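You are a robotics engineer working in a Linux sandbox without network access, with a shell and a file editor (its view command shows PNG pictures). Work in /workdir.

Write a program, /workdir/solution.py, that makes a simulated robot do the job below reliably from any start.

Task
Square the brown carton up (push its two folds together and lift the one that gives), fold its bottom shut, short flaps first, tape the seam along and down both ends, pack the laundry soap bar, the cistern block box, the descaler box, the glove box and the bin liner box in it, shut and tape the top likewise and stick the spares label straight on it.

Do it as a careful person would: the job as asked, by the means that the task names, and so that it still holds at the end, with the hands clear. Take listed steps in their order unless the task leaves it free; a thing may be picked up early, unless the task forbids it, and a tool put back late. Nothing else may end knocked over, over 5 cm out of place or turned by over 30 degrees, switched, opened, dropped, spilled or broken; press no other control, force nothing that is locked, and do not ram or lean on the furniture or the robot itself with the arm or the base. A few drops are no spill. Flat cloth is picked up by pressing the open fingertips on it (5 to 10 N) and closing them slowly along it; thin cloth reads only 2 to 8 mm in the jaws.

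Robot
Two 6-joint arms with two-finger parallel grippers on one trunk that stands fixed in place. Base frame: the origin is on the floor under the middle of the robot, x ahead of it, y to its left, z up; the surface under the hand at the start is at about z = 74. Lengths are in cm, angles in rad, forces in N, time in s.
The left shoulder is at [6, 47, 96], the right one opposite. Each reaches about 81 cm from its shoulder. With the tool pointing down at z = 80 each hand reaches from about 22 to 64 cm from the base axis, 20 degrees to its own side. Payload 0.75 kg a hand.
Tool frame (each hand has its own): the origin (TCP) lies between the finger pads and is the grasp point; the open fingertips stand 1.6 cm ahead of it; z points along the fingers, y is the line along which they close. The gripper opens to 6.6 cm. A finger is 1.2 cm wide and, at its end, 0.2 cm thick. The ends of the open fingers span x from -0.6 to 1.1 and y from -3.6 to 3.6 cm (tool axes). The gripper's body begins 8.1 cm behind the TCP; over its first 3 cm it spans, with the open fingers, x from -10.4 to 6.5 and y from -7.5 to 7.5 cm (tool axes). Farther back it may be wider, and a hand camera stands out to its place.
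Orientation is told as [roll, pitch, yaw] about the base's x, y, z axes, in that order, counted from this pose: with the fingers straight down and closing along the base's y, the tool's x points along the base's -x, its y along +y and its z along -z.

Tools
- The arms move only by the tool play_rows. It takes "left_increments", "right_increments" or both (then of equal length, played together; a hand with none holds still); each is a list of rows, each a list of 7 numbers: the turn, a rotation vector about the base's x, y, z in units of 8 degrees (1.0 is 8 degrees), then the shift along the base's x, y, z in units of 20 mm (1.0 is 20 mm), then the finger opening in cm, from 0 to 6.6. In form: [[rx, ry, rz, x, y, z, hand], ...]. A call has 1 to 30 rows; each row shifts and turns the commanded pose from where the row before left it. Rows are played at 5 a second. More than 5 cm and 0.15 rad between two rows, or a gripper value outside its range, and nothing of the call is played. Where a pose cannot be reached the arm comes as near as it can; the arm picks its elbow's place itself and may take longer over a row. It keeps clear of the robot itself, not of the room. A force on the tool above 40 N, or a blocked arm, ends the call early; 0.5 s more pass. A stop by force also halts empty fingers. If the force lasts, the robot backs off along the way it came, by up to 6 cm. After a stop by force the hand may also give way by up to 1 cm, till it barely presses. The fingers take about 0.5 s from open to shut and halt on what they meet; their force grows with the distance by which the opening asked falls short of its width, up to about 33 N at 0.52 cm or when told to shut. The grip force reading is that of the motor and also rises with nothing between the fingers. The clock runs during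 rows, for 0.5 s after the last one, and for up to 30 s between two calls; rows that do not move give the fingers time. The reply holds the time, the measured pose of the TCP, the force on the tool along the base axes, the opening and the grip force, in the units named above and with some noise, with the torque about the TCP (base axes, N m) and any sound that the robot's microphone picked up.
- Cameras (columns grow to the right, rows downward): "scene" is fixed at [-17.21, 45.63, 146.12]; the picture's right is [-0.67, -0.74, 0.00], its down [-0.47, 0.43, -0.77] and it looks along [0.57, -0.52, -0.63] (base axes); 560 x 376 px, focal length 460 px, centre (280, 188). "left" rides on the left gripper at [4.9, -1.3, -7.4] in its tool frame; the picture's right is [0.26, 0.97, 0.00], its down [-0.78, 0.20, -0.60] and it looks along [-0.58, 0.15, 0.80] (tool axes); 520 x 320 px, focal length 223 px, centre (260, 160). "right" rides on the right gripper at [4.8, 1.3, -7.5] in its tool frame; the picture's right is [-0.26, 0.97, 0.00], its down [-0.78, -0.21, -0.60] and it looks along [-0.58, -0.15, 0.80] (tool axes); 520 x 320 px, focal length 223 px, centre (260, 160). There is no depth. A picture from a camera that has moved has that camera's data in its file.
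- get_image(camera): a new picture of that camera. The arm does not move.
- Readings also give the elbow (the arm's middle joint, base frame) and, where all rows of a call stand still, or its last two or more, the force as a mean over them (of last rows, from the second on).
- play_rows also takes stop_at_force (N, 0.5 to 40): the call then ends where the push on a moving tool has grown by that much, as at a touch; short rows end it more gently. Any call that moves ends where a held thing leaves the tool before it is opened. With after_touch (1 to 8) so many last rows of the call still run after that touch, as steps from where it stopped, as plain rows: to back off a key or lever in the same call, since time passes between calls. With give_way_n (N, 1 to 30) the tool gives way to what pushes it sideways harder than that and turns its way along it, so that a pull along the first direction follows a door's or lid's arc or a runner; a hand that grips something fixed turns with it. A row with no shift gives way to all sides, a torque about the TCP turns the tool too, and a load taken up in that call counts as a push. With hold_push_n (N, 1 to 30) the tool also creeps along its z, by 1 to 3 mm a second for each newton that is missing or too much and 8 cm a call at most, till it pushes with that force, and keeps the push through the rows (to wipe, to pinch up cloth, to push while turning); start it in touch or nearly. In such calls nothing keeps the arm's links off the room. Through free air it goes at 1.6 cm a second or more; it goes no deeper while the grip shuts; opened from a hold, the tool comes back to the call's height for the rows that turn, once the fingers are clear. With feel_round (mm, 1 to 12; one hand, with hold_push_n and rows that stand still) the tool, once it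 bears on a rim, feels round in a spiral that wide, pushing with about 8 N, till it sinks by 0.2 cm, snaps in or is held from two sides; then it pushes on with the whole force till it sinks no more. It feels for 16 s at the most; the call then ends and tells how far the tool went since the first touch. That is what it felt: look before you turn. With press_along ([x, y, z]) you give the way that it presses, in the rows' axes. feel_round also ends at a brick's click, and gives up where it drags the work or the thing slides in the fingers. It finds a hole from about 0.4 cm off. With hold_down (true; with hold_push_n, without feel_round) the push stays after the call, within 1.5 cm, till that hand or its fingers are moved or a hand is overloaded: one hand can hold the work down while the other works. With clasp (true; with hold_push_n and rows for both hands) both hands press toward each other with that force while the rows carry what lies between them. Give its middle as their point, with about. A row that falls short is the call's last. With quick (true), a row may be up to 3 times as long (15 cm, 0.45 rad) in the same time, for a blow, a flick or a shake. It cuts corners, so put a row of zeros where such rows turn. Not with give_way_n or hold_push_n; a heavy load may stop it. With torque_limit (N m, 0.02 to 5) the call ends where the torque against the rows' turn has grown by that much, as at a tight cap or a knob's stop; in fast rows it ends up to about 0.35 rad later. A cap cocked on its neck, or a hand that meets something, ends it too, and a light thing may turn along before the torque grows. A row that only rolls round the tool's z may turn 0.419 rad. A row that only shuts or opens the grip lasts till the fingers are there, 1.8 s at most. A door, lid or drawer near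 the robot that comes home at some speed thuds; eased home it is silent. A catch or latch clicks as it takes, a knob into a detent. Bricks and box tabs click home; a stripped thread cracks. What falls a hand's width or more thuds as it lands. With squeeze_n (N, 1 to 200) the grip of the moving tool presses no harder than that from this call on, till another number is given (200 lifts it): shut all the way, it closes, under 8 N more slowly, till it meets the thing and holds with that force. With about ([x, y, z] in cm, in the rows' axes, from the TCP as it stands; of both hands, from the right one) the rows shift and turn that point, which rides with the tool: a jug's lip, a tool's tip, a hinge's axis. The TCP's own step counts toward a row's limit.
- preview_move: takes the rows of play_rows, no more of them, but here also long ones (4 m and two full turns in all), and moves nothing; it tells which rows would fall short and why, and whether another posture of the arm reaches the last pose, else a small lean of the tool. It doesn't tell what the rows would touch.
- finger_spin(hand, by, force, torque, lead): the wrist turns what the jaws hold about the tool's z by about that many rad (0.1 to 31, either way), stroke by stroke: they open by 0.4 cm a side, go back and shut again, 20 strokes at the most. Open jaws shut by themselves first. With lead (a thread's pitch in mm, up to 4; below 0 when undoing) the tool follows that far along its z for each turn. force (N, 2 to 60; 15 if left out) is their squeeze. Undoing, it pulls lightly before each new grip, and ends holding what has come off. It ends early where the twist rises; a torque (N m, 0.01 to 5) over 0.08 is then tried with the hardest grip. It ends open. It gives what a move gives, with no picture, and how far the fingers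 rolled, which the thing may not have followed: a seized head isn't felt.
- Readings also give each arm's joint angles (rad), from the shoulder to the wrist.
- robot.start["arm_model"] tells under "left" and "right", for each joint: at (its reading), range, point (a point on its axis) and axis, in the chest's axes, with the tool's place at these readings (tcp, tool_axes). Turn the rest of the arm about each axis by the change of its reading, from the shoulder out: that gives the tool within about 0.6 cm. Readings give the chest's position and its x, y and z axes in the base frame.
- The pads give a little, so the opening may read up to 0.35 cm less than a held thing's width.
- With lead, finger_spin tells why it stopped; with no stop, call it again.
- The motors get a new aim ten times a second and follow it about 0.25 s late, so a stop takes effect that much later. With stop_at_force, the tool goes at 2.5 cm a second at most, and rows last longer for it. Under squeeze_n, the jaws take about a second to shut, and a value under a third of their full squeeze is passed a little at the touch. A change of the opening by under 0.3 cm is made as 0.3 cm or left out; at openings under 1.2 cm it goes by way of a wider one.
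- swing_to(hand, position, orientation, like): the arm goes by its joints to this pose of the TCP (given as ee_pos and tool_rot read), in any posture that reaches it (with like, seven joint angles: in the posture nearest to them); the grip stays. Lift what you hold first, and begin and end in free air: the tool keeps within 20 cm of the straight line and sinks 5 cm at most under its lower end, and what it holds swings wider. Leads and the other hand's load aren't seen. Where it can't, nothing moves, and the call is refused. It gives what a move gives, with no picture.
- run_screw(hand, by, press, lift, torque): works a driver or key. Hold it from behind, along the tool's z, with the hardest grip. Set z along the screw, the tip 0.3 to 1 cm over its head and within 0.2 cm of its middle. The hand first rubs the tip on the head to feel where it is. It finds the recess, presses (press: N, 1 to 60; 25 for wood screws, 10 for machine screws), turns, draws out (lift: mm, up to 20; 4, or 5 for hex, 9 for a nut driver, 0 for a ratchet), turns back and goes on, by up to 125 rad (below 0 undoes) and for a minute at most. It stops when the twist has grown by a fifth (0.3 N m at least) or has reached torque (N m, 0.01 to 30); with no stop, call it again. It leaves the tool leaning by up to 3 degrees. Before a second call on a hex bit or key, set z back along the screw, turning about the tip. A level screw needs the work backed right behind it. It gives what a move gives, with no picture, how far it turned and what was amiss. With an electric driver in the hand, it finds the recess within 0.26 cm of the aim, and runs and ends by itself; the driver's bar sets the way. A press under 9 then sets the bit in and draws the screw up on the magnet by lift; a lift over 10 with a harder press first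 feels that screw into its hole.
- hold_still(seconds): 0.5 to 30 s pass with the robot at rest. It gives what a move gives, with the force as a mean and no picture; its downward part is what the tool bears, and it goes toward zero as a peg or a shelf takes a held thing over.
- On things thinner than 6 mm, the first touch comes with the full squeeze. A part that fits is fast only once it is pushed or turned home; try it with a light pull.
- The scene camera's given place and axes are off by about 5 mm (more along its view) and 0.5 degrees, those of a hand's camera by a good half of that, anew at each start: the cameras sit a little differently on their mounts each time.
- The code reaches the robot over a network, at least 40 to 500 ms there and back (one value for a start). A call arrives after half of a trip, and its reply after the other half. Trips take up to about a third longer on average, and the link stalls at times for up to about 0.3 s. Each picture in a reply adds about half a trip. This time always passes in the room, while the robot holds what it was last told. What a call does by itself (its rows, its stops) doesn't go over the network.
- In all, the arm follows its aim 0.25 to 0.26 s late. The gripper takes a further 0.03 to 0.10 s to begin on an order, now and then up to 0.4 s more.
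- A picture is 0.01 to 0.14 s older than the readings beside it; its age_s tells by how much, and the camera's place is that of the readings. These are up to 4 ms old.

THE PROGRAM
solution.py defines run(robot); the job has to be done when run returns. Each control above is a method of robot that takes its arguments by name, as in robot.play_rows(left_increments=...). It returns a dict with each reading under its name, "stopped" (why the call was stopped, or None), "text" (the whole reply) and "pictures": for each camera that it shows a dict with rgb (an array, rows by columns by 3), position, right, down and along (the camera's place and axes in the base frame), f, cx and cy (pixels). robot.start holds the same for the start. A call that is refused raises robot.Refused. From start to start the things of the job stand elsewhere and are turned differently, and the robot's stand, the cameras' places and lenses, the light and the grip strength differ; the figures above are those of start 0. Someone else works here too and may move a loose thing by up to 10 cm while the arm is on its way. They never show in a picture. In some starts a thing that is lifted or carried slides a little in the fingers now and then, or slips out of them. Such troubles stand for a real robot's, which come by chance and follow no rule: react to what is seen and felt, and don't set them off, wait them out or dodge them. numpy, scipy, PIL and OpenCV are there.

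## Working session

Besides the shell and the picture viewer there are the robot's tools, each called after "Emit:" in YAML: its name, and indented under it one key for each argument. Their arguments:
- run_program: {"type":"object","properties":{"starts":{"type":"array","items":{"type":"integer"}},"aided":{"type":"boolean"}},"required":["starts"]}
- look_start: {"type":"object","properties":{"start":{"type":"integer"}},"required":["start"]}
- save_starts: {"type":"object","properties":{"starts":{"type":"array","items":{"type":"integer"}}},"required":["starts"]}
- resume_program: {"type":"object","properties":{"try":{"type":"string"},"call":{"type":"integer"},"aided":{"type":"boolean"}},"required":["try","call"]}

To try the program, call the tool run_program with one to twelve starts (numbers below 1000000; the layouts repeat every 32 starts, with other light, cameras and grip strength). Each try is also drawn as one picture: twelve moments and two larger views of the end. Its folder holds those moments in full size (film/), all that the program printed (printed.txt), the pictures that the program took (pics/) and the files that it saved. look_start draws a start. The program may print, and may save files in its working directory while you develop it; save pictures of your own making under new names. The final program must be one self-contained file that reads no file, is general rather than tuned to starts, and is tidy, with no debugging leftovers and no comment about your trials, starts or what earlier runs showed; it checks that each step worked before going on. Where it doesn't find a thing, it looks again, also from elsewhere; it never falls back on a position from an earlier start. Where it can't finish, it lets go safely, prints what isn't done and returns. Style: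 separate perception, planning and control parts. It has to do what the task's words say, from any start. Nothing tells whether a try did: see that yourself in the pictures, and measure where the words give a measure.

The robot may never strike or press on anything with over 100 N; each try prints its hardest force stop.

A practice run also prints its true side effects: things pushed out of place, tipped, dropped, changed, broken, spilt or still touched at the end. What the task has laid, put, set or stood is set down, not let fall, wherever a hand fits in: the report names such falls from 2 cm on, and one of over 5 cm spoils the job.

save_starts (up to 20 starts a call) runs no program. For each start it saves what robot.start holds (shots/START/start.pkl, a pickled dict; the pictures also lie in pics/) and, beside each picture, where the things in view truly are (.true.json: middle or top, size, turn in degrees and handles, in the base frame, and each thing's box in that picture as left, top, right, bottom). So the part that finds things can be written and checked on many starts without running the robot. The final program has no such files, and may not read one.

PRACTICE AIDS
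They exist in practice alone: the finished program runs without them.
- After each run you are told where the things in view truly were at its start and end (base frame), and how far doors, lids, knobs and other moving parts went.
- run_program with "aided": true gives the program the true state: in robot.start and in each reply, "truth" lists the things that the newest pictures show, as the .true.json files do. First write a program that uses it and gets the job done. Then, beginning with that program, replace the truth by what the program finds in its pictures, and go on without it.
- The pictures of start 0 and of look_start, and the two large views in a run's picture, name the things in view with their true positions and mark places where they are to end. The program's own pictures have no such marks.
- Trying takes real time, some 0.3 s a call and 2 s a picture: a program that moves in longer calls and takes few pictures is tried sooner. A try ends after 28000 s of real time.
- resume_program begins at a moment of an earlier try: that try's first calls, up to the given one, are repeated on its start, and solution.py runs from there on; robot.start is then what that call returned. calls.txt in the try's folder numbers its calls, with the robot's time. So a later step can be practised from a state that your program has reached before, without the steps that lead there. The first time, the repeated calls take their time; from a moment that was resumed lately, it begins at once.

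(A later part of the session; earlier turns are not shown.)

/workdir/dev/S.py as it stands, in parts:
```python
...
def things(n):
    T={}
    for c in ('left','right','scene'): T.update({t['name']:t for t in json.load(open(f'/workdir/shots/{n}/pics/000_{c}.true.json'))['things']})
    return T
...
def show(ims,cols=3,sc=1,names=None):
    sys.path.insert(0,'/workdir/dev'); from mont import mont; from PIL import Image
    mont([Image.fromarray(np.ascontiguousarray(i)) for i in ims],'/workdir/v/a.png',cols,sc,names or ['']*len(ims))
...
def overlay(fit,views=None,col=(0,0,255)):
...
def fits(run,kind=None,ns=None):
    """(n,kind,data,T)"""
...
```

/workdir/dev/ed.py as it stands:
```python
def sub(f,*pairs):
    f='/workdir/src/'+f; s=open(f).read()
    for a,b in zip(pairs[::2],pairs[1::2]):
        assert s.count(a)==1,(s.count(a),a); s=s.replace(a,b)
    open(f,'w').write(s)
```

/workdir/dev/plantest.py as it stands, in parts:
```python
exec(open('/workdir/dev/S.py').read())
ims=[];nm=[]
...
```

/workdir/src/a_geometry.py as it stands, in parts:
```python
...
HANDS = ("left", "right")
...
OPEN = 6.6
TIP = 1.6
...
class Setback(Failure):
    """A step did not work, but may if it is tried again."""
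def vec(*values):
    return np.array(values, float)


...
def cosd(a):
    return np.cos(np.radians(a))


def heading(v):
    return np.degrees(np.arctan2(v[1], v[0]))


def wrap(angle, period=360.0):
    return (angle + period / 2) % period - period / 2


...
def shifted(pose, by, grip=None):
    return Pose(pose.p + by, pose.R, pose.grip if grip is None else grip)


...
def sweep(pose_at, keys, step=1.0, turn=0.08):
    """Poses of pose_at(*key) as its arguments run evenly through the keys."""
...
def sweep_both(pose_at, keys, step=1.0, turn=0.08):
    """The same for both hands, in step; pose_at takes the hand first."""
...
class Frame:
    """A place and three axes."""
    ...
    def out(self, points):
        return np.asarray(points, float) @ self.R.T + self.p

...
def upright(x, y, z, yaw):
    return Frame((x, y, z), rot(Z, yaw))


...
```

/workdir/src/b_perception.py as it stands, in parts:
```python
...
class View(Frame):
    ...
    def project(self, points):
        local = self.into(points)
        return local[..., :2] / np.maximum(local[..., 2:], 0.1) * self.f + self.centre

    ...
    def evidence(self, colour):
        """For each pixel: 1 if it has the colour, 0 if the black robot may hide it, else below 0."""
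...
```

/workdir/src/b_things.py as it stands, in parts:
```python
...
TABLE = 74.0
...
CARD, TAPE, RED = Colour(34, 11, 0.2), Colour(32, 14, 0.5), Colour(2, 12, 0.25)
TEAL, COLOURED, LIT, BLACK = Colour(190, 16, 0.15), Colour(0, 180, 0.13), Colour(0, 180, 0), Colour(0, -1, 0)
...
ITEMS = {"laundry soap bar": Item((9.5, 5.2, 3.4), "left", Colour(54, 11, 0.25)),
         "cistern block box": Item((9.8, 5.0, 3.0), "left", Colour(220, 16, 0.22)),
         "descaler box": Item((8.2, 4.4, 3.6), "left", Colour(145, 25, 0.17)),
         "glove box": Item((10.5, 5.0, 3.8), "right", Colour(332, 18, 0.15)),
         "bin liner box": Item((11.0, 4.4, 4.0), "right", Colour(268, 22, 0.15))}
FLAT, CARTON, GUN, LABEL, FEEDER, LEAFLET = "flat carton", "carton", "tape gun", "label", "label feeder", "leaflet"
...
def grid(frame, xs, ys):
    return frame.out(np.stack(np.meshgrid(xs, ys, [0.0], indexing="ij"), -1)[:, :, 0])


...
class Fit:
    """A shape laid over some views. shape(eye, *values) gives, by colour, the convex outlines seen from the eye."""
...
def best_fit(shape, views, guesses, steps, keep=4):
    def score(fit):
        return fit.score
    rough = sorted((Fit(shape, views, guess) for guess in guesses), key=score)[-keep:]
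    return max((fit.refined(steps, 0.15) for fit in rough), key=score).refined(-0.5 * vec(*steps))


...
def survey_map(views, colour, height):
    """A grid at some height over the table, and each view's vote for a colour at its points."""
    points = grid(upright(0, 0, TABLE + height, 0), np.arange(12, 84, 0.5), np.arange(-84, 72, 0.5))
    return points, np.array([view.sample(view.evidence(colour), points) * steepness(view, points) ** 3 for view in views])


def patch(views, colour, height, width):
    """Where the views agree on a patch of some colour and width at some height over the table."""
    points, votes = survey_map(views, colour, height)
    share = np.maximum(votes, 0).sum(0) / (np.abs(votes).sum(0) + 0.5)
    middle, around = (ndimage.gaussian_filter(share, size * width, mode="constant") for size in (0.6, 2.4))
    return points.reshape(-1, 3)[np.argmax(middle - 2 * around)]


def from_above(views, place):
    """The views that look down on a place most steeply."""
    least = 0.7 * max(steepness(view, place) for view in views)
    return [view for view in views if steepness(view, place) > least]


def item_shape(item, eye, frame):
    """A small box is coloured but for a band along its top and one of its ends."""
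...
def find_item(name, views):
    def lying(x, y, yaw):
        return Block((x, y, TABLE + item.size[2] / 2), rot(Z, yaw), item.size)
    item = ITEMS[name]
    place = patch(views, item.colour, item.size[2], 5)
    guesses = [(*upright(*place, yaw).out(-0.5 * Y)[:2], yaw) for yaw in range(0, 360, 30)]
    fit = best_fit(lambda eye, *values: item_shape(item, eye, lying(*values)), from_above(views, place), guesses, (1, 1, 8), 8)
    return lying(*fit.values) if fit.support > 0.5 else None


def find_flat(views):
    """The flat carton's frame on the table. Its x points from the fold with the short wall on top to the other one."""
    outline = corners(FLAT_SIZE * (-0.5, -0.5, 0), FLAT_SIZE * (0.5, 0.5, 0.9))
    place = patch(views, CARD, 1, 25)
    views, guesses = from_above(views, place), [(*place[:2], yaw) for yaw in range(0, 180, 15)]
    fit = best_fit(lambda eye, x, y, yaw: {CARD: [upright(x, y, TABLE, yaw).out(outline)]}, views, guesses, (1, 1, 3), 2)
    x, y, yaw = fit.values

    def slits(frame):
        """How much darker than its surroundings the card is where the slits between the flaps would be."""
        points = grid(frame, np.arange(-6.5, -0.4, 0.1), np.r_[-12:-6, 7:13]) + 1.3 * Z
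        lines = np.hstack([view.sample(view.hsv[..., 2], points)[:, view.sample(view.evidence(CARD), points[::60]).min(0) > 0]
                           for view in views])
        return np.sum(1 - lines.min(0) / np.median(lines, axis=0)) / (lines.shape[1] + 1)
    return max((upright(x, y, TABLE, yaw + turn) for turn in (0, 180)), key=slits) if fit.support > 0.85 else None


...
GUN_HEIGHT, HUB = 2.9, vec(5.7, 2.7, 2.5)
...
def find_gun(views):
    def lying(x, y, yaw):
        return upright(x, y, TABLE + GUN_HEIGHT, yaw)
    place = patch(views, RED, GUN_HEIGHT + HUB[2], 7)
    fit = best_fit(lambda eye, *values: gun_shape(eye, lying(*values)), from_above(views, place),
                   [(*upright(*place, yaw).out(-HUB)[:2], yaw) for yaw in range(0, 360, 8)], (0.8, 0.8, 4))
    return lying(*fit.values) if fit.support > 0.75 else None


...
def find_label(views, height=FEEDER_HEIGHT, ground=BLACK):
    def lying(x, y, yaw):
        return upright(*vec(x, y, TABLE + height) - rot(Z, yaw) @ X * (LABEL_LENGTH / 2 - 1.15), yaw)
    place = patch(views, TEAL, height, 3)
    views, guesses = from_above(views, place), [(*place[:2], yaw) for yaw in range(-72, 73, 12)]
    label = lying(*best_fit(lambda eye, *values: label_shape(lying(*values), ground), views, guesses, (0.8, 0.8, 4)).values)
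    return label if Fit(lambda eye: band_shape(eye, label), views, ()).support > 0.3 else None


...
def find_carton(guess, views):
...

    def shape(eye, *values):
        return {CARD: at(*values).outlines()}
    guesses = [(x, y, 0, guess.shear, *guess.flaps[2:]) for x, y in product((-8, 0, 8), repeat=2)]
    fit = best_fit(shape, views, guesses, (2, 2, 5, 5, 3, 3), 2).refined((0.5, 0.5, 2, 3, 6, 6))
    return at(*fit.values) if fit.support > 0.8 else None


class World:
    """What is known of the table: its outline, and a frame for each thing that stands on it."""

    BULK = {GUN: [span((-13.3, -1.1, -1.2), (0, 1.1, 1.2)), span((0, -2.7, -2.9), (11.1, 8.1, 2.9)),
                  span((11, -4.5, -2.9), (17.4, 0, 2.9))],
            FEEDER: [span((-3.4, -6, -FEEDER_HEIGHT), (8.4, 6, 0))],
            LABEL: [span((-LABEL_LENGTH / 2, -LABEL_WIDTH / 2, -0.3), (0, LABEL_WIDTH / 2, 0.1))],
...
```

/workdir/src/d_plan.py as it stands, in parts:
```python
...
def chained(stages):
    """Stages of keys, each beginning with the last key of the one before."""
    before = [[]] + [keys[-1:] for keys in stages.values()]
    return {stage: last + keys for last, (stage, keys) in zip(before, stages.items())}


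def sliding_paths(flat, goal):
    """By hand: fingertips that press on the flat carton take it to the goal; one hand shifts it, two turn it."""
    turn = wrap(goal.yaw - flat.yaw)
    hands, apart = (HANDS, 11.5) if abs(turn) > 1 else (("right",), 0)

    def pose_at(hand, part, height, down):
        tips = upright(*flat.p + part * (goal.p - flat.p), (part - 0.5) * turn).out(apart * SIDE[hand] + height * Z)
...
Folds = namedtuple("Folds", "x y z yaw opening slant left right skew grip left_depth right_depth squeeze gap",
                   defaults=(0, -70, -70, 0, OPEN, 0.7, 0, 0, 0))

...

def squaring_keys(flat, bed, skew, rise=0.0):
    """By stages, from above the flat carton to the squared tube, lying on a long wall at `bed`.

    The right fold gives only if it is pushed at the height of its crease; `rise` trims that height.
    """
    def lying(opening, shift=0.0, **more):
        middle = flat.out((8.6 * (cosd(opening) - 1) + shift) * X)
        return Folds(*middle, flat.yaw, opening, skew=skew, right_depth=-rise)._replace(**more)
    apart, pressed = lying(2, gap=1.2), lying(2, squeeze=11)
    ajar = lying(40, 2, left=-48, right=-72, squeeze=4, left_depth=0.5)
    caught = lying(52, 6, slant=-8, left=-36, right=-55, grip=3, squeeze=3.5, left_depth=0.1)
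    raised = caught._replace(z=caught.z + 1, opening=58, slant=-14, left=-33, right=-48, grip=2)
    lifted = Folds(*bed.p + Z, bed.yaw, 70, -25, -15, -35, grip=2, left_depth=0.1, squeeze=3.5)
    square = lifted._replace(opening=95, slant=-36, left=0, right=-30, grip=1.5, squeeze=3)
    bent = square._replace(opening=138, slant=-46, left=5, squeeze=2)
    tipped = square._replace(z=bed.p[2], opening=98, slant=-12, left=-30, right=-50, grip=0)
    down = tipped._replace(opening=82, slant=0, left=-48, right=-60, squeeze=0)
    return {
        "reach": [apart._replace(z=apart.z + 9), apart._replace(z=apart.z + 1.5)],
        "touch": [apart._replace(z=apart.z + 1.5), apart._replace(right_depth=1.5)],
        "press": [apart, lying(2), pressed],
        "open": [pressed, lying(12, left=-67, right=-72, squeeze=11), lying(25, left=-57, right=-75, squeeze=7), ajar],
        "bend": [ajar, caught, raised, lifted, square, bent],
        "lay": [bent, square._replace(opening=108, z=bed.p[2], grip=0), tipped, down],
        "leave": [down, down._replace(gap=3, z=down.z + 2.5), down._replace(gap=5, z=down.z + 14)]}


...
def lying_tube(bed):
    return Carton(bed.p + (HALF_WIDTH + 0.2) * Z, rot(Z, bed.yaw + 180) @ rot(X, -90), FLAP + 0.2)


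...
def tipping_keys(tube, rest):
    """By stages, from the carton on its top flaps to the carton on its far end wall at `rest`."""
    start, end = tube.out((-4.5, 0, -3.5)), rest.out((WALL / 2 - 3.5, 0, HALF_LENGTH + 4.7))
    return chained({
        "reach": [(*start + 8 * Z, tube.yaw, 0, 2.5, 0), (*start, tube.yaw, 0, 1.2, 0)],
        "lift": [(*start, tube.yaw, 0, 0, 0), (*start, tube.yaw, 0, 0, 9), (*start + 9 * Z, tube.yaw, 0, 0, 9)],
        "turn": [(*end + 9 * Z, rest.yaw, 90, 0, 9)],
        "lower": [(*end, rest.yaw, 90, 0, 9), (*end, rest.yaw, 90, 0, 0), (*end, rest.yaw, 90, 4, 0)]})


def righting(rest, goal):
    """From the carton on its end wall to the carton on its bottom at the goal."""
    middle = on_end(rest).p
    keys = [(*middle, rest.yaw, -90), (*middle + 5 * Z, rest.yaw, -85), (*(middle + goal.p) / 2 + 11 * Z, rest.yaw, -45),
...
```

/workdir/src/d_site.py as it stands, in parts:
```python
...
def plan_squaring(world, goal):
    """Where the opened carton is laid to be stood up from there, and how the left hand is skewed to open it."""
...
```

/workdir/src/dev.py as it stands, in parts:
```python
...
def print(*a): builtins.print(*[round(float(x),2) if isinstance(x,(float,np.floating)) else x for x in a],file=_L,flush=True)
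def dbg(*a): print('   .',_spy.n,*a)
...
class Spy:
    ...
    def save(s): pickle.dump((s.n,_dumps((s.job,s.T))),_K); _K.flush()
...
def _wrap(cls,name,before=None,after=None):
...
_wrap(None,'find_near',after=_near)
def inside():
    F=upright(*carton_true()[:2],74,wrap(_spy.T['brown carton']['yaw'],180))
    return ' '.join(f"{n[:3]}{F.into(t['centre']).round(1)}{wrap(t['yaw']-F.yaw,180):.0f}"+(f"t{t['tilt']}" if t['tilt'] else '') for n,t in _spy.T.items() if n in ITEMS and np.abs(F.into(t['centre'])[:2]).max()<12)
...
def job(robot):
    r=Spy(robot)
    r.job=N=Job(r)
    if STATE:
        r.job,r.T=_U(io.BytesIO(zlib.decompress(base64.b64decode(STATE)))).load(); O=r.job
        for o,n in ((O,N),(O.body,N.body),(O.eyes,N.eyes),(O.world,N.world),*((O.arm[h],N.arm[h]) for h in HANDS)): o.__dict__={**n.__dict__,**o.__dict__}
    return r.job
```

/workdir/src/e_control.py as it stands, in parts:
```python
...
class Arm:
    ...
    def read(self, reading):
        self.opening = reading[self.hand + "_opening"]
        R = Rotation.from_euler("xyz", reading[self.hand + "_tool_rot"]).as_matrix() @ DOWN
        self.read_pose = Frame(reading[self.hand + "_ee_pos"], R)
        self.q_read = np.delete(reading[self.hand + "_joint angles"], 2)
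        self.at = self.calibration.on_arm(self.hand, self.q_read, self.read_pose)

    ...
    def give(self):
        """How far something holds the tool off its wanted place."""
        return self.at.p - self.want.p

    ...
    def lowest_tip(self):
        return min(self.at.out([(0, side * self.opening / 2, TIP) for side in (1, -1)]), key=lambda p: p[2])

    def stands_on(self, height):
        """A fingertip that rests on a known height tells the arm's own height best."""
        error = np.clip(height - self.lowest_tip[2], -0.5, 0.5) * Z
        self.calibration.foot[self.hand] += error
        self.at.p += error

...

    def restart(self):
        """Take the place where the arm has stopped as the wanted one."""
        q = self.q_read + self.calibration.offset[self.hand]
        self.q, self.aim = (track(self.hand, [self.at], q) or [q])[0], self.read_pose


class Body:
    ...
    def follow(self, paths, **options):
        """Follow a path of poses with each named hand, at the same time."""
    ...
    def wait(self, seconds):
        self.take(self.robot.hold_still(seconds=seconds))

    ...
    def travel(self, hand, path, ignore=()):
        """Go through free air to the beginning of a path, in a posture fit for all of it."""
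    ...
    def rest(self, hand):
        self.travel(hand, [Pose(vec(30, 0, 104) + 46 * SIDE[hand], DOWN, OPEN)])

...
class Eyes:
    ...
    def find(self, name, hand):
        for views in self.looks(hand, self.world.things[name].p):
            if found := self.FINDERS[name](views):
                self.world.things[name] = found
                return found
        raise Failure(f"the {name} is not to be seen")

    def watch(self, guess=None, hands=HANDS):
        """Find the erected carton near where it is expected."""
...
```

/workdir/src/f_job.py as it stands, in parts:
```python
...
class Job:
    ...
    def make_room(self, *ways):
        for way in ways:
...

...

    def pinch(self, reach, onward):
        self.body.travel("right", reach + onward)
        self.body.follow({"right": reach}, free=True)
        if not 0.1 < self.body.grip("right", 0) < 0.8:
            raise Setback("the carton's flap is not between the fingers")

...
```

```bash
cd /workdir && grep -n "square_up\|park\|miss" runs/104_start{0,3,7}/log.txt | head -20; dev/b 104_start3 52 <<'E'
def run(robot):
    J=self=job(robot)
    (bed, skew), way, _ = plan_squaring(self.world, self.places["bottom"])
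    self.make_room(way, *self.reserved)
    self.body.rest("left")
    flat = self.eyes.find(FLAT, "right")
    def paths(stage, rise=0.0, order=1):
        return sweep_both(fold_pose, squaring_keys(flat, bed, skew, rise)[stage][::order], 0.8)
    for hand in HANDS[::-1]:
        self.body.travel(hand, sum((paths(stage)[hand] for stage in squaring_keys(flat, bed, skew)), []))
    J.sq=(bed,skew); _spy.save(); dbg('saved')
    self.body.follow(paths("reach"), free=True)
    P={h:J.arm[h].want for h in HANDS}
    low={h:min(Frame(*P[h][:2]).out([(0,s*3.3,TIP) for s in (1,-1)])[:,2])-TABLE for h in HANDS}
    for z in [*np.arange(0.9,-1.3,-0.15),*np.arange(-.9,1,.3)]:
        J.body.follow({h:[shifted(P[h],(z-low[h])*Z)] for h in HANDS})
        print(f'{z:5.2f}',*[f"| {J.arm[h].lowest_tip[2]-TABLE:5.2f} F{J.body.reply[h+'_contact_force'][2]:5.1f}" for h in HANDS])
E
```

```text
runs/104_start0/log.txt:5:100 square_up
runs/104_start0/log.txt:6:100 park glove b
runs/104_start0/log.txt:9:112 square_up
runs/104_start0/log.txt:10:112 park glove b
runs/104_start0/log.txt:13:140 square_up
runs/104_start0/log.txt:16:157 square_up
runs/104_start0/log.txt:18:EXC Setback('a move ended early (stopped in row 6 (left hand): the force on the tool passed its limit at 40 N (the readings are from after the stop); the commanded pose is now the measured one)') [('run', 2203), ('attempt', 2071), ('g', 2153), ('square_up', 1820), ('prise', 1834), ('follow', 1533)]
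runs/104_start3/log.txt:4:52 square_up
runs/104_start3/log.txt:5:52 park laundry
runs/104_start3/log.txt:6:   . 74 miss 0.16 40.80
runs/104_start3/log.txt:7:   . 76 miss -0.08 40.75
runs/104_start3/log.txt:9:   . 80 miss -0.63 32.41
runs/104_start3/log.txt:10:   . 82 miss -0.25 32.17
runs/104_start3/log.txt:11:   . 84 miss -0.06 33.17
runs/104_start3/log.txt:13:   . 88 miss 0.13 32.32
runs/104_start3/log.txt:15:   . 92 miss 0.11 32.50
runs/104_start3/log.txt:17:   . 96 miss -0.00 32.54
runs/104_start3/log.txt:19:EXC Failure('the carton does not open') [('run', 2203), ('attempt', 2067), ('g', 2153), ('square_up', 1820), ('prise', 1845)]
runs/104_start7/log.txt:4:52 square_up
runs/104_start7/log.txt:5:52 park laundry
```

Emit:
resume_program:
  try: "104_start3"
  call: 52
  aided: true

```text
start 3: the program ran to its end; ended at 212 s after 42 calls; force stops 0; side effects: none; picture: runs/105_start3/film.png
truly, at the start (base frame, cm): brown carton middle [45.5, -3.1, 74.2], turned -87.0 degrees; laundry soap bar middle [38.6, 15.0, 75.7], turned -14.0 degrees; brown carton inside top [40.8, -3.3, 82.8], turned -87.0 degrees; cistern block box middle [38.2, 25.9, 75.5], turned -20.0 degrees; descaler box middle [39.4, 38.0, 75.8], turned 43.0 degrees; glove box middle [35.7, -36.7, 75.9], turned -23.0 degrees; bin liner box middle [59.1, -38.9, 76.0], turned -164.0 degrees; spares label middle [49.8, 27.4, 81.5], turned -84.0 degrees; brown carton left bottom flap middle [36.1, 0.0, 74.9], turned to 0.0 degrees (shut 90.0, open 0.0); brown carton left wall middle [45.3, 0.4, 74.9], turned to 2.0 degrees (shut 90.0, open 0.0); brown carton front bottom flap middle [35.9, -3.6, 74.2], turned to 0.0 degrees (shut 90.0, open 0.0); brown carton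 back bottom flap middle [36.7, -20.5, 75.2], turned to 0.0 degrees (shut 90.0, open 0.0); label feeder middle [52.4, 27.7, 77.7], turned -84.0 degrees; brown carton back wall middle [46.3, -20.0, 75.2], turned to 178.0 degrees (shut 90.0, open 0.0); brown carton left top flap middle [54.5, 0.9, 74.9], turned to 0.0 degrees (shut 90.0, open 0.0); brown carton right wall middle [46.5, -23.6, 74.5], turned to 2.0 degrees (shut 90.0, open 0.0)
truly, at the end (base frame, cm): brown carton middle [45.5, -3.1, 74.2], turned -87.0 degrees; laundry soap bar middle [30.8, 16.2, 75.7], turned 38.0 degrees; cistern block box middle [38.2, 25.9, 75.5], turned -20.0 degrees; descaler box middle [39.4, 38.0, 75.8], turned 43.0 degrees; glove box middle [35.7, -36.7, 75.9], turned -23.0 degrees; bin liner box middle [59.1, -38.9, 76.0], turned -164.0 degrees; spares label middle [49.8, 27.4, 81.5], turned -84.0 degrees; brown carton left wall middle [45.3, 0.4, 74.9], turned to 2.0 degrees (shut 90.0, open 0.0); brown carton right wall middle [46.5, -23.6, 74.5], turned to 2.0 degrees (shut 90.0, open 0.0); brown carton left bottom flap middle [36.1, 0.0, 74.9], turned to 0.0 degrees (shut 90.0, open 0.0); brown carton back wall middle [46.3, -20.0, 75.2], turned to 178.0 degrees (shut 90.0, open 0.0); brown carton left top flap middle [54.5, 0.9, 74.9], turned to 0.0 degrees (shut 90.0, open 0.0); brown carton right top flap middle [55.7, -23.1, 74.5], turned to -0.0 degrees (shut 90.0, open 0.0); brown carton front bottom flap middle [35.9, -3.6, 74.2], turned to 0.0 degrees (shut 90.0, open 0.0); brown carton back top flap middle [56.0, -19.6, 75.2], turned to 0.0 degrees (shut 90.0, open 0.0); brown carton back bottom flap middle [36.7, -20.5, 75.2], turned to 0.0 degrees (shut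 90.0, open 0.0)
truly, parts that move: brown carton left bottom flap turns from 90 (shut) to 0 (open) degrees: 0 at the start, 0 to 0 on the way, 0 at the end; brown carton left wall turns from 90 (shut) to 0 (open) degrees: 2 at the start, 2 to 2 on the way, 2 at the end; brown carton front bottom flap turns from 90 (shut) to 0 (open) degrees: 0 at the start, 0 to 0 on the way, 0 at the end; brown carton back bottom flap turns from 90 (shut) to 0 (open) degrees: 0 at the start, 0 to 0 on the way, 0 at the end; brown carton back wall turns from 90 (shut) to 0 (open) degrees: 178 at the start, 178 to 178 on the way, 178 at the end; brown carton left top flap turns from 90 (shut) to 0 (open) degrees: 0 at the start, 0 to 0 on the way, 0 at the end; brown carton right wall turns from 90 (shut) to 0 (open) degrees: 2 at the start, 2 to 2 on the way, 2 at the end; brown carton front top flap turns from 90 (shut) to 0 (open) degrees: 0 at the start, 0 to 0 on the way, 0 at the end
```

```bash
cd /workdir && dev/l
```

```text
/workdir/runs/105_start3 94 211.8 s play_rows
52 park laundry
   . 71 saved
 0.90 |  0.84 F  3.2 |  1.03 F  1.8
 0.75 |  0.70 F  3.1 |  0.64 F  1.9
 0.60 |  0.61 F  2.2 |  0.64 F  2.2
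 0.45 |  0.59 F  2.8 |  0.53 F  2.7
 0.30 |  0.33 F  3.9 |  0.28 F  2.5
 0.15 |  0.20 F  3.2 |  0.09 F  2.5
-0.00 |  0.02 F  2.6 | -0.07 F  5.7
-0.15 | -0.03 F  2.6 | -0.07 F  5.5
-0.30 | -0.04 F  6.3 | -0.08 F  8.2
-0.45 | -0.05 F  8.1 | -0.10 F 10.7
-0.60 | -0.06 F 11.6 | -0.12 F 14.1
-0.75 | -0.07 F 11.4 | -0.13 F 19.7
-0.90 | -0.06 F 15.5 | -0.13 F 22.0
-1.05 | -0.07 F 15.9 | -0.14 F 22.7
-1.20 | -0.10 F 20.4 | -0.16 F 26.8
-0.90 | -0.08 F  8.5 | -0.11 F 12.1
-0.60 | -0.06 F  3.3 | -0.09 F  9.7
-0.30 | -0.05 F  1.3 | -0.09 F  5.3
-0.00 | -0.04 F -2.2 | -0.05 F -2.4
 0.30 | -0.04 F -4.6 |  0.17 F -4.8
 0.60 |  0.05 F -5.9 |  0.53 F -4.8
 0.90 |  0.42 F -6.2 |  0.73 F -5.7
```

```bash
cd /workdir && cat > /tmp/exp1.py <<'E'
def run(robot):
    J=self=job(robot); bed,skew=J.sq; B=J.body
    flat=J.world.things[FLAT]
    def lying(opening, hl, hr, shift=0.0, **more):
        middle = flat.out((8.6 * (cosd(opening) - 1) + shift) * X)
        return Folds(*middle, flat.yaw, opening, skew=skew, left_depth=(0.4-hl)/.94, right_depth=(1-hr)/.94)._replace(**more)
    def go(keys,**o): B.follow(sweep_both(fold_pose,keys,0.8),**o)
    def apart(): return np.linalg.norm(self.arm["left"].lowest_tip - self.arm["right"].lowest_tip)
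    def H(): return ' '.join(f'{J.arm[h].lowest_tip[2]-TABLE:.2f}' for h in HANDS)
    def st(): return f"a{apart():.2f} h{_spy.T['brown carton left wall']['now']:.1f} F{B.reply['left_contact_force'][1]:.0f}/{B.reply['right_contact_force'][1]:.0f}"
    a=lying(2,0.3,0.9,gap=1.2)
    go([a._replace(z=83),a._replace(z=75.5)],free=True)
    go([a._replace(z=75.5),lying(2,-.5,-.5,gap=1.2)]); print('touch',H())
    for arm in self.arm.values(): arm.stands_on(TABLE)
    for hl,hr,F in GRID:
        t=_spy.T['brown carton left wall']; b=_spy.T['brown carton right wall']; yaw=heading(vec(*b['centre'])-t['centre'])
        flat=upright(*((vec(*t['centre'])+b['centre'])/2)[:2],74,yaw)
        meet=[lying(2,hl,hr,gap=1.2),lying(2,hl,hr),lying(2,hl,hr,squeeze=3)]
        for k in range(4):
            go(meet); s=H()
            if max(abs(arm.give[2]) for arm in J.arm.values())<.1 or k==3: break
            for arm in J.arm.values(): arm.aim=Frame(arm.aim.p+0.8*arm.give*Z,arm.aim.R)
            go(meet[::-1])
        s+=' '+st()
        up=[meet[-1],lying(3,hl,hr,squeeze=F),lying(12,hl,hr,left=-67,right=-72,squeeze=F)]
        go(up); s+=' | '+st()
        up2=[up[-1],lying(22,hl,hr,left=-59,right=-74,squeeze=F*.7)]
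        go(up2); s+=' | '+st()+' '+H()
        print(hl,hr,F,k,s)
        go([up2[-1],up[-1]._replace(squeeze=3),meet[-1],meet[1],meet[0]])
E
(cat /tmp/exp1.py; echo 'GRID=[(.3,.9,9),(.3,.6,9),(.3,1.2,9),(.1,.9,9),(.1,.6,9),(.5,.9,9),(.5,.6,9),(.3,.9,6),(.65,.9,9)]') | dev/b 105 71
```

```text
(no output)
```

Emit:
resume_program:
  try: "105_start3"
  call: 71
  aided: true

```text
start 3: the program ran to its end; ended at 325 s after 66 calls; force stops 0; side effects: sp carton left is still touched; sp label feed is still touched; picture: runs/106_start3/film.png
truly, at the start (base frame, cm): brown carton middle [45.5, -3.1, 74.2], turned -87.0 degrees; laundry soap bar middle [38.6, 15.0, 75.7], turned -14.0 degrees; brown carton inside top [40.8, -3.3, 82.8], turned -87.0 degrees; cistern block box middle [38.2, 25.9, 75.5], turned -20.0 degrees; descaler box middle [39.4, 38.0, 75.8], turned 43.0 degrees; glove box middle [35.7, -36.7, 75.9], turned -23.0 degrees; bin liner box middle [59.1, -38.9, 76.0], turned -164.0 degrees; spares label middle [49.8, 27.4, 81.5], turned -84.0 degrees; brown carton left bottom flap middle [36.1, 0.0, 74.9], turned to 0.0 degrees (shut 90.0, open 0.0); brown carton left wall middle [45.3, 0.4, 74.9], turned to 2.0 degrees (shut 90.0, open 0.0); brown carton front bottom flap middle [35.9, -3.6, 74.2], turned to 0.0 degrees (shut 90.0, open 0.0); brown carton back bottom flap middle [36.7, -20.5, 75.2], turned to 0.0 degrees (shut 90.0, open 0.0); label feeder middle [52.4, 27.7, 77.7], turned -84.0 degrees; brown carton back wall middle [46.3, -20.0, 75.2], turned to 178.0 degrees (shut 90.0, open 0.0); brown carton left top flap middle [54.5, 0.9, 74.9], turned to 0.0 degrees (shut 90.0, open 0.0); brown carton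 right wall middle [46.5, -23.6, 74.5], turned to 2.0 degrees (shut 90.0, open 0.0)
truly, at the end (base frame, cm): brown carton middle [48.3, 8.1, 74.2], turned -91.0 degrees; laundry soap bar middle [29.9, 18.1, 75.7], turned 53.0 degrees; brown carton inside top [43.6, 8.2, 82.8], turned -91.0 degrees; cistern block box middle [38.2, 25.9, 75.5], turned -20.0 degrees; descaler box middle [39.4, 38.0, 75.8], turned 43.0 degrees; glove box middle [35.7, -36.7, 75.9], turned -23.0 degrees; bin liner box middle [59.1, -38.9, 76.0], turned -164.0 degrees; spares label middle [49.8, 27.4, 81.5], turned -84.0 degrees; brown carton left wall middle [48.4, 11.6, 74.9], turned to 2.0 degrees (shut 90.0, open 0.0); brown carton left bottom flap middle [39.1, 11.8, 74.9], turned to 0.0 degrees (shut 90.0, open 0.0); brown carton left top flap middle [57.6, 11.4, 74.9], turned to -0.0 degrees (shut 90.0, open 0.0); brown carton right wall middle [47.8, -12.5, 74.5], turned to 2.0 degrees (shut 90.0, open 0.0); brown carton right top flap middle [57.1, -12.6, 74.5], turned to 0.2 degrees (shut 90.0, open 0.0); brown carton back wall middle [47.9, -8.9, 75.2], turned to 178.0 degrees (shut 90.0, open 0.0); brown carton right bottom flap middle [38.6, -12.2, 74.5], turned to 0.1 degrees (shut 90.0, open 0.0); label feeder middle [52.4, 27.7, 77.7], turned -84.0 degrees
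truly, parts that move: brown carton left bottom flap turns from 90 (shut) to 0 (open) degrees: 0 at the start, 0 to 0 on the way, 0 at the end; brown carton left wall turns from 90 (shut) to 0 (open) degrees: 2 at the start, 2 to 23.3 on the way, 2 at the end; brown carton front bottom flap turns from 90 (shut) to 0 (open) degrees: 0 at the start, 0 to 0.1 on the way, 0.1 at the end; brown carton back bottom flap turns from 90 (shut) to 0 (open) degrees: 0 at the start, 0 to 0 on the way, -0 at the end; brown carton back wall turns from 90 (shut) to 0 (open) degrees: 178 at the start, 156.8 to 178 on the way, 178 at the end; brown carton left top flap turns from 90 (shut) to 0 (open) degrees: 0 at the start, 0 to 0 on the way, -0 at the end; brown carton right wall turns from 90 (shut) to 0 (open) degrees: 2 at the start, 2 to 23.3 on the way, 2 at the end; brown carton right bottom flap turns from 90 (shut) to 0 (open) degrees: -0 at the start, -0 to 0.2 on the way, 0.1 at the end
```

```bash
cd /workdir && dev/l
```

```text
/workdir/runs/106_start3 137 324.7 s play_rows
touch -0.05 -0.13
0.3 0.9 9 2 0.31 0.93 a40.86 h2.0 F12/-6 | a40.57 h11.0 F5/-13 | a40.14 h21.3 F1/-9 0.32 6.53
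0.3 0.6 9 0 0.32 0.61 a40.86 h2.3 F12/-6 | a40.61 h11.3 F4/-15 | a40.15 h21.6 F2/-9 0.29 6.19
0.3 1.2 9 0 0.24 1.17 a40.86 h2.8 F6/-6 | a40.56 h11.7 F6/-14 | a40.03 h22.7 F1/-8 0.30 6.92
0.1 0.9 9 0 0.10 0.94 a40.87 h3.4 F10/-6 | a40.61 h12.8 F6/-14 | a40.18 h23.0 F2/-9 0.10 6.60
0.1 0.6 9 3 0.17 0.65 a40.72 h3.6 F10/-6 | a40.45 h12.7 F6/-13 | a40.04 h22.8 F1/-9 0.11 6.19
0.5 0.9 9 0 0.55 0.97 a40.84 h3.8 F5/-6 | a40.50 h12.8 F7/-14 | a40.08 h23.3 F4/-9 0.66 6.55
0.5 0.6 9 3 0.74 0.53 a39.67 h2.0 F9/-4 | a37.38 h2.6 F0/-9 | a37.41 h2.0 F1/-4 1.30 6.10
0.3 0.9 6 3 0.77 0.89 a38.76 h2.1 F11/-2 | a36.60 h2.0 F2/1 | a36.52 h2.0 F-3/0 0.87 6.39
0.65 0.9 9 3 0.78 0.94 a38.34 h2.1 F11/-4 | a37.44 h2.0 F11/-7 | a34.72 h2.0 F4/1 2.15 6.39
```

```bash
cd /workdir && PYTHONPATH=dev python3 - <<'E'
from ed import sub
sub('d_plan.py','defaults=(0, -70, -70, 0, OPEN, 0.7, 0, 0, 0))','defaults=(0, -70, -70, 0, OPEN, 0.1, 0.1, 0, 0))',
'''def squaring_keys(flat, bed, skew, rise=0.0):
    """By stages, from above the flat carton to the squared tube, lying on a long wall at `bed`.

    The right fold gives only if it is pushed at the height of its crease; `rise` trims that height.
    """''','''def squaring_keys(flat, bed, skew):
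    """By stages, from above the flat carton to the squared tube, lying on a long wall at `bed`."""''',
'opening, skew=skew, right_depth=-rise)._replace(**more)','opening, skew=skew)._replace(**more)',
'''    apart, pressed = lying(2, gap=1.2), lying(2, squeeze=11)
''','''    apart = lying(2, gap=1.2)
''',
'''    return {
        "reach": [apart._replace(z=apart.z + 9), apart._replace(z=apart.z + 1.5)],
        "touch": [apart._replace(z=apart.z + 1.5), apart._replace(right_depth=1.5)],
        "press": [apart, lying(2), pressed],
        "open": [pressed, lying(12, left=-67, right=-72, squeeze=11), lying(25, left=-57, right=-75, squeeze=7), ajar],
        "bend": [ajar, caught, raised, lifted, square, bent],
        "lay": [bent, square._replace(opening=108, z=bed.p[2], grip=0), tipped, down],
        "leave": [down, down._replace(gap=3, z=down.z + 2.5), down._replace(gap=5, z=down.z + 14)]}
''','''    return chained({
        "reach": [apart._replace(z=apart.z + 9), apart._replace(z=apart.z + 1.2)],
        "touch": [apart._replace(left_depth=1.0, right_depth=1.6)],
        "ready": [apart],
        "meet": [lying(2), lying(2, squeeze=3)],
        "prise": [lying(3, squeeze=9), lying(12, left=-67, right=-72, squeeze=9), lying(22, left=-59, right=-74, squeeze=6.5)],
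        "bend": [ajar, caught, raised, lifted, square, bent],
        "lay": [square._replace(opening=108, z=bed.p[2], grip=0), tipped, down],
        "leave": [down._replace(gap=3, z=down.z + 2.5), down._replace(gap=5, z=down.z + 14)]})
''','left=-48, right=-72, squeeze=4, left_depth=0.5)','left=-48, right=-72, squeeze=4, left_depth=0.3)')
s=open('src/f_job.py').read()
a=s.index('        def paths(stage, rise=0.0'); b=s.index('    def pinch(')
s=s[:a].rstrip()+'''
        keys = squaring_keys(flat, bed, skew)
        for hand in HANDS[::-1]:
            self.body.travel(hand, sweep(partial(fold_pose, hand), sum(keys.values(), [])))
        self.work_folds(keys["reach"], free=True)
        self.work_folds(keys["touch"])
        for arm in self.arm.values():
            arm.stands_on(TABLE)
        self.prise(keys["meet"], keys["prise"])
        self.work_folds(keys["bend"])
        self.body.wait(8)
        self.work_folds(keys["lay"])
        self.work_folds(keys["leave"])
        del self.world.things[FLAT]
        self.eyes.watch(lying_tube(bed))

    def work_folds(self, keys, **options):
        """Take both hands through some keys; gives the distance between their fingertips."""
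        self.body.follow(sweep_both(fold_pose, keys, 0.8), **options)
        return np.linalg.norm(self.arm["left"].lowest_tip - self.arm["right"].lowest_tip)

    def prise(self, meet, lift):
        """Push the folds together and lift the right one. It gives only if both are pushed at the height of their creases."""
        before = self.work_folds(meet)
        for _ in range(4):
            if max(abs(arm.give[2]) for arm in self.arm.values()) < 0.1:
                break
            for arm in self.arm.values():
                arm.learn_height()
            self.work_folds(meet[::-1])
            before = self.work_folds(meet)
        if not 0.35 < before - self.work_folds(lift) < 1.4:
            self.work_folds([key._replace(squeeze=min(key.squeeze, 3)) for key in (meet + lift)[::-1]])
            raise Setback("the carton does not open")

'''+s[b:]
open('src/f_job.py','w').write(s)
sub('e_control.py','''    def restart(self):''','''    def learn_height(self):
        self.aim = Frame(self.aim.p + 0.8 * self.give * Z, self.aim.R)

    def restart(self):''')
sub('dev.py','def inside():','''def _wf(o,s,k,**kw): print('   w',_spy.n,f"{k[-1].opening} a{o:.2f} h{_spy.T['brown carton left wall']['now']}",*[f"{a.give[2]:.2f}" for a in s.arm.values()])
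_wrap(Job,'work_folds',after=_wf)
def inside():''')
E
sed -n '/def square_up/,/def pinch/p' src/f_job.py | head -16
```

```text
    def square_up(self):
        if plan_squaring(self.world, self.places["bottom"])[2] > FEASIBLE:
            self.slide_flat()
        (bed, skew), way, _ = plan_squaring(self.world, self.places["bottom"])
        self.make_room(way, *self.reserved)
        self.body.rest("left")
        flat = self.eyes.find(FLAT, "right")
        keys = squaring_keys(flat, bed, skew)
        for hand in HANDS[::-1]:
            self.body.travel(hand, sweep(partial(fold_pose, hand), sum(keys.values(), [])))
        self.work_folds(keys["reach"], free=True)
        self.work_folds(keys["touch"])
        for arm in self.arm.values():
            arm.stands_on(TABLE)
        self.prise(keys["meet"], keys["prise"])
        self.work_folds(keys["bend"])
```

```bash
cd /workdir && export OMP_NUM_THREADS=1 OPENBLAS_NUM_THREADS=1 && PYTHONPATH=dev python3 - <<'E'
from ed import sub
sub('f_job.py','''        self.prise(keys["meet"]''','''        self.work_folds(keys["ready"])
        self.prise(keys["meet"]''')
exec(open('/workdir/dev/S.py').read())
ims=[]
for run in ('104_start2','104_start5'):
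    for n,k,(V,o),T in fits(run,'laundry'):
        print(run,n,len(V),o and (o.p,round(o.yaw)),T[k]['centre'])
        if len(V)==3 and o.p[1]<0:
            f=Fit(lambda eye:item_shape(ITEMS[k],eye,o),V,()); ims+=overlay(f); print(f.support,f.score); break
show(ims,3,0.8)
E
```

```text
Traceback (most recent call last):
  File "<stdin>", line 4, in <module>
  File "<string>", line 2, in <module>
  File "<string>", line 12, in <module>
ModuleNotFoundError: No module named 'cv2'
```

View /workdir/v/a.png

```text
The path /workdir/v/a.png does not exist. Please provide a valid path.
```

```bash
cd /workdir && export OMP_NUM_THREADS=1 OPENBLAS_NUM_THREADS=1 && grep -c 'keys\["ready"\]' src/f_job.py; python3 - <<'E'
exec(open('/workdir/dev/S.py').read())
ims=[]
for run in ('104_start2','104_start5'):
    for n,k,(V,o),T in fits(run,'laundry'):
        print(run,n,len(V),o and (o.p,round(o.yaw)),T[k]['centre'])
        if len(V)==3 and o.p[1]<0:
            f=Fit(lambda eye:item_shape(ITEMS[k],eye,o),V,()); ims+=overlay(f); print(f.support,f.score); break
show(ims,3,0.8)
E
```

```text
1
104_start2 52 21 (array([43.55, 18.49, 75.7 ]), -98) [42.8, 18.4, 75.7]
104_start2 313 3 (array([ 22.65, -36.67,  75.7 ]), 90) [43.1, 34.0, 75.7]
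0.94750656167979 962.8080698519807
104_start5 52 21 (array([37.24, 29.11, 75.7 ]), -54) [37.9, 29.2, 75.7]
104_start5 293 3 (array([ 19.53, -31.29,  75.7 ]), -88) [30.4, 29.7, 75.7]
0.9420289855072463 878.6983872239364
```

View /workdir/v/a.png

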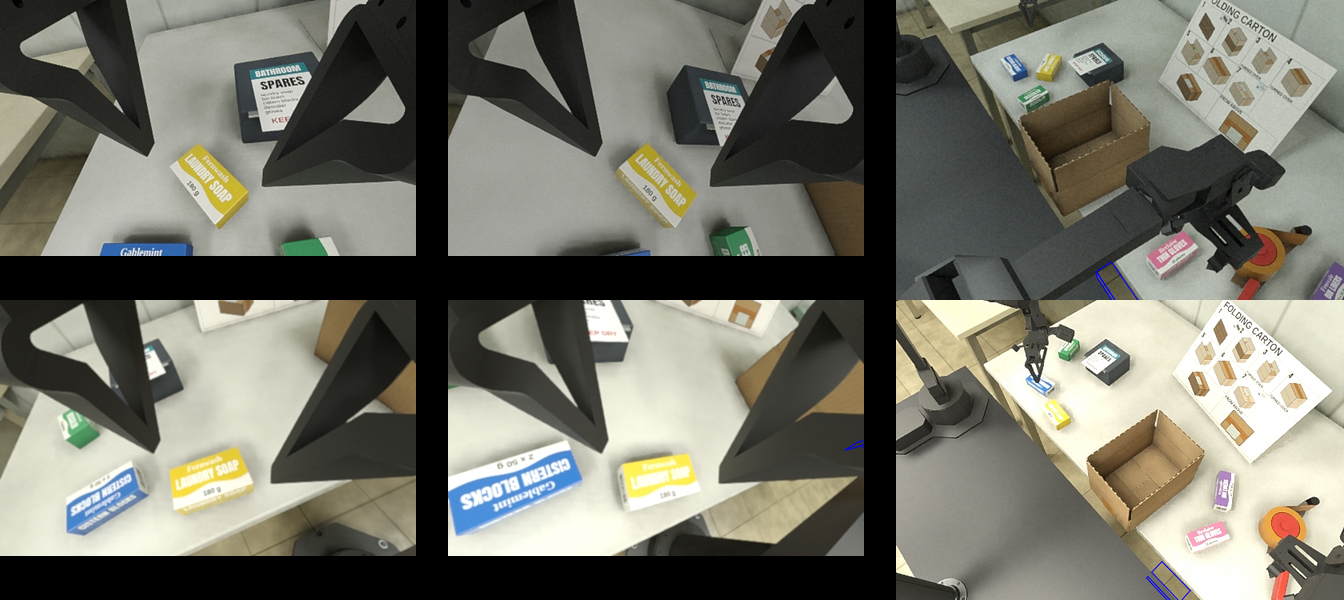

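```bash
cd /workdir && export OMP_NUM_THREADS=1 OPENBLAS_NUM_THREADS=1 && PYTHONPATH=dev python3 - <<'E'
from ed import sub
sub('b_things.py','''def patch(views, colour, height, width):
    """Where the views agree on a patch of some colour and width at some height over the table."""''','''def patches(views, colour, height, width):
    """Where the views agree on a patch of some colour and width at some height over the table, the clearest first."""''',
'''    return points.reshape(-1, 3)[np.argmax(middle - 2 * around)]
''','''    contrast = middle - 2 * around
    peaks = contrast == ndimage.maximum_filter(contrast, 25)
    return points[peaks][np.argsort(-contrast[peaks])]
''',
'''    item = ITEMS[name]
    place = patch(views, item.colour, item.size[2], 5)
    guesses = [(*upright(*place, yaw).out(-0.5 * Y)[:2], yaw) for yaw in range(0, 360, 30)]
    fit = best_fit(lambda eye, *values: item_shape(item, eye, lying(*values)), from_above(views, place), guesses, (1, 1, 8), 8)
    return''','''
    def shape(eye, *values):
        return item_shape(item, eye, lying(*values))

    def guesses(place):
        return [(*upright(*place, yaw).out(-0.5 * Y)[:2], yaw) for yaw in range(0, 360, 30)]

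    def promise(place):
        return max(Fit(shape, from_above(views, place), guess).score for guess in guesses(place))
    item = ITEMS[name]
    place = max(patches(views, item.colour, item.size[2], 5)[:4], key=promise)
    fit = best_fit(shape, from_above(views, place), guesses(place), (1, 1, 8), 8)
    return''','patch(views, CARD, 1, 25)','patches(views, CARD, 1, 25)[0]','patch(views, RED, GUN_HEIGHT + HUB[2], 7)','patches(views, RED, GUN_HEIGHT + HUB[2], 7)[0]','patch(views, TEAL, height, 3)','patches(views, TEAL, height, 3)[0]')
E
python3 - <<'E'
exec(open('/workdir/dev/S.py').read())
for run in ('104_start0','104_start1','104_start2','104_start3','104_start5','104_start7'):
    out=[]
    for n,k,(V,o),T in fits(run,list(ITEMS)):
        t=time.time(); o=find_item(k,V); out.append(f"{k[:3]}{len(V)}:"+(f"{np.linalg.norm(o.p-T[k]['centre']):.1f}/{wrap(o.yaw-T[k]['yaw']):.0f}" if o else 'none'))
    print(run,*out,round(time.time()-t,1))
E
sed -n '/STEP 13/,$p' runs/104_start1/log.txt | cut -c1-200; ls runs/104_start1/pics | sort -n | grep png | tail -4
```

```text
104_start0 lau21:0.6/-0 cis21:0.4/-1 des21:0.4/-0 glo21:0.5/-1 bin21:0.6/-0 lau40:0.6/-0 cis40:0.4/-1 des40:0.4/-0 glo40:0.4/-1 bin40:0.6/0 1.1
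104_start1 lau21:53.4/-86 cis21:0.8/1 des21:0.7/-1 glo21:0.5/-1 bin21:0.5/0 lau3:19.1/159 cis3:0.8/1 des3:0.7/-0 glo3:0.5/0 bin3:0.5/0 0.2
104_start2 lau21:0.8/-0 cis21:0.7/-0 des21:0.8/-0 glo21:1.1/1 bin21:1.2/-0 lau3:0.7/-0 0.1
104_start3 lau21:0.5/1 cis21:0.5/0 des21:0.5/0 glo21:0.3/-0 bin21:0.3/1 0.6
104_start5 lau21:0.7/-0 cis21:0.5/-1 des21:0.5/-2 glo21:0.7/-0 bin21:0.6/-0 lau3:0.7/-1 0.2
104_start7 lau21:0.3/-1 cis21:0.4/-0 des21:none glo21:none bin21:none 0.6
593 STEP 13
   c 605 5 (40.9 -6.4 -2) sh3 [ 90  90  95 104] e[-0.6  0.2 -0. ] y-2.0 bb90 fb90 lb90 rb90 bt90 ft90 lt90 rt90 lw88
EXC Failure('the label does not lie straight on the carton') [('run', 2203), ('attempt', 2067), ('inspect', 2060)]
650_scene.png
653_right.png
655_right.png
657_scene.png
```

```bash
cd /workdir && export OMP_NUM_THREADS=1 OPENBLAS_NUM_THREADS=1 && python3 - <<'E'
exec(open('/workdir/dev/S.py').read())
ims=[]
for run in ('104_start1','104_start2','104_start5','104_start7'):
    for n,k,(V,o),T in fits(run,list(ITEMS)):
        if k[:3]!='lau' and run!='104_start7': continue
        it=ITEMS[k]; points,votes=survey_map(V,it.colour,it.size[2]); share=np.maximum(votes,0).sum(0)/(np.abs(votes).sum(0)+.5)
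        m,a=(ndimage.gaussian_filter(share,s*5,mode='constant') for s in (.6,2.4)); c=m-2*a
        P=patches(V,it.colour,it.size[2],5)[:3]; ix=lambda p:(int((p[0]-12)*2),int((p[1]+84)*2))
        print(run[-1],k[:3],len(V),T[k]['centre'][:2],o and o.p[:2].round(),*[f"{p[:2]} c{c[ix(p)]:.2f} w{np.abs(votes).sum(0)[ix(p)]:.1f}" for p in P])
        if len(V)==3:
            v=V[0]; e=v.evidence(it.colour); ims.append(np.dstack([np.uint8(127+127*e)]*3)[::-1,::-1]); ims.append(v.rgb[::-1,::-1])
            u=v.project(upright(*T[k]['centre'],T[k]['yaw']).out(grid(upright(0,0,1.7,0),np.arange(-4,4,.3),np.arange(0,2.3,.2))).reshape(-1,3)).astype(int); h=v.hsv[u[:,1],u[:,0]]; print('   hsv',*np.percentile(h,(10,50,90),axis=0).T)
show(ims,4,.55)
E
```

```text
1 lau 21 [30.0, 10.5] [30. 10.] [32.  11.5] c0.36 w3.6 [49.5 66.5] c0.02 w0.9 [64.5 66.5] c0.02 w0.5
1 lau 3 [30.3, 38.2] [30. 38.] [29.5 39.5] c0.30 w1.6 [31.5 54.5] c0.20 w1.0 [50.  59.5] c0.04 w0.2
   hsv [44.86 49.91 51.94] [0.09 0.36 0.75] [1.07 1.11 1.2 ]
2 lau 21 [42.8, 18.4] [44. 18.] [44. 16.] c0.40 w4.3 [ 22.  -37.5] c0.20 w1.5 [ 49.5 -78.5] c0.17 w0.5
2 lau 3 [43.1, 34.0] [ 23. -37.] [ 22.  -36.5] c0.34 w0.8 [43.5 32.5] c0.30 w1.7 [42.5 56. ] c0.12 w0.4
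   hsv [47.25 50.6  52.21] [0.08 0.36 0.76] [1.13 1.17 1.28]
5 lau 21 [37.9, 29.2] [37. 29.] [39.5 28. ] c0.37 w5.3 [51.5 68.5] c0.27 w1.1 [ 20.5 -28.5] c0.22 w1.1
5 lau 3 [30.4, 29.7] [ 20. -31.] [ 20.5 -34. ] c0.27 w0.9 [30.5 27.5] c0.26 w1.5 [ 20.5 -19.5] c0.26 w0.9
   hsv [49.03 50.79 52.82] [0.11 0.48 0.74] [0.85 1.03 1.08]
7 lau 21 [32.5, 15.1] [33. 15.] [34. 13.] c0.40 w4.4 [ 46.5 -78.5] c0.23 w0.5 [43.5 59. ] c0.09 w1.8
7 cis 21 [32.5, 24.4] [33. 24.] [35.  25.5] c0.42 w4.3 [83.5 58. ] c0.00 w0.2 [83.5 58.5] c0.00 w0.2
7 des 21 [27.0, 34.9] [27. 35.] [30.  35.5] c0.23 w1.6 [ 45.5 -82. ] c0.01 w0.0 [ 67.  -74.5] c0.00 w0.1
7 glo 21 [30.3, -37.6] [ 30. -38.] [ 33.5 -36. ] c0.30 w2.3 [83.5 64.5] c0.00 w0.1 [83.5 65. ] c0.00 w0.1
7 bin 21 [52.4, -35.3] [ 52. -36.] [ 49.5 -34. ] c0.34 w3.2 [83.5 64. ] c0.00 w0.1 [83.5 64.5] c0.00 w0.1
```

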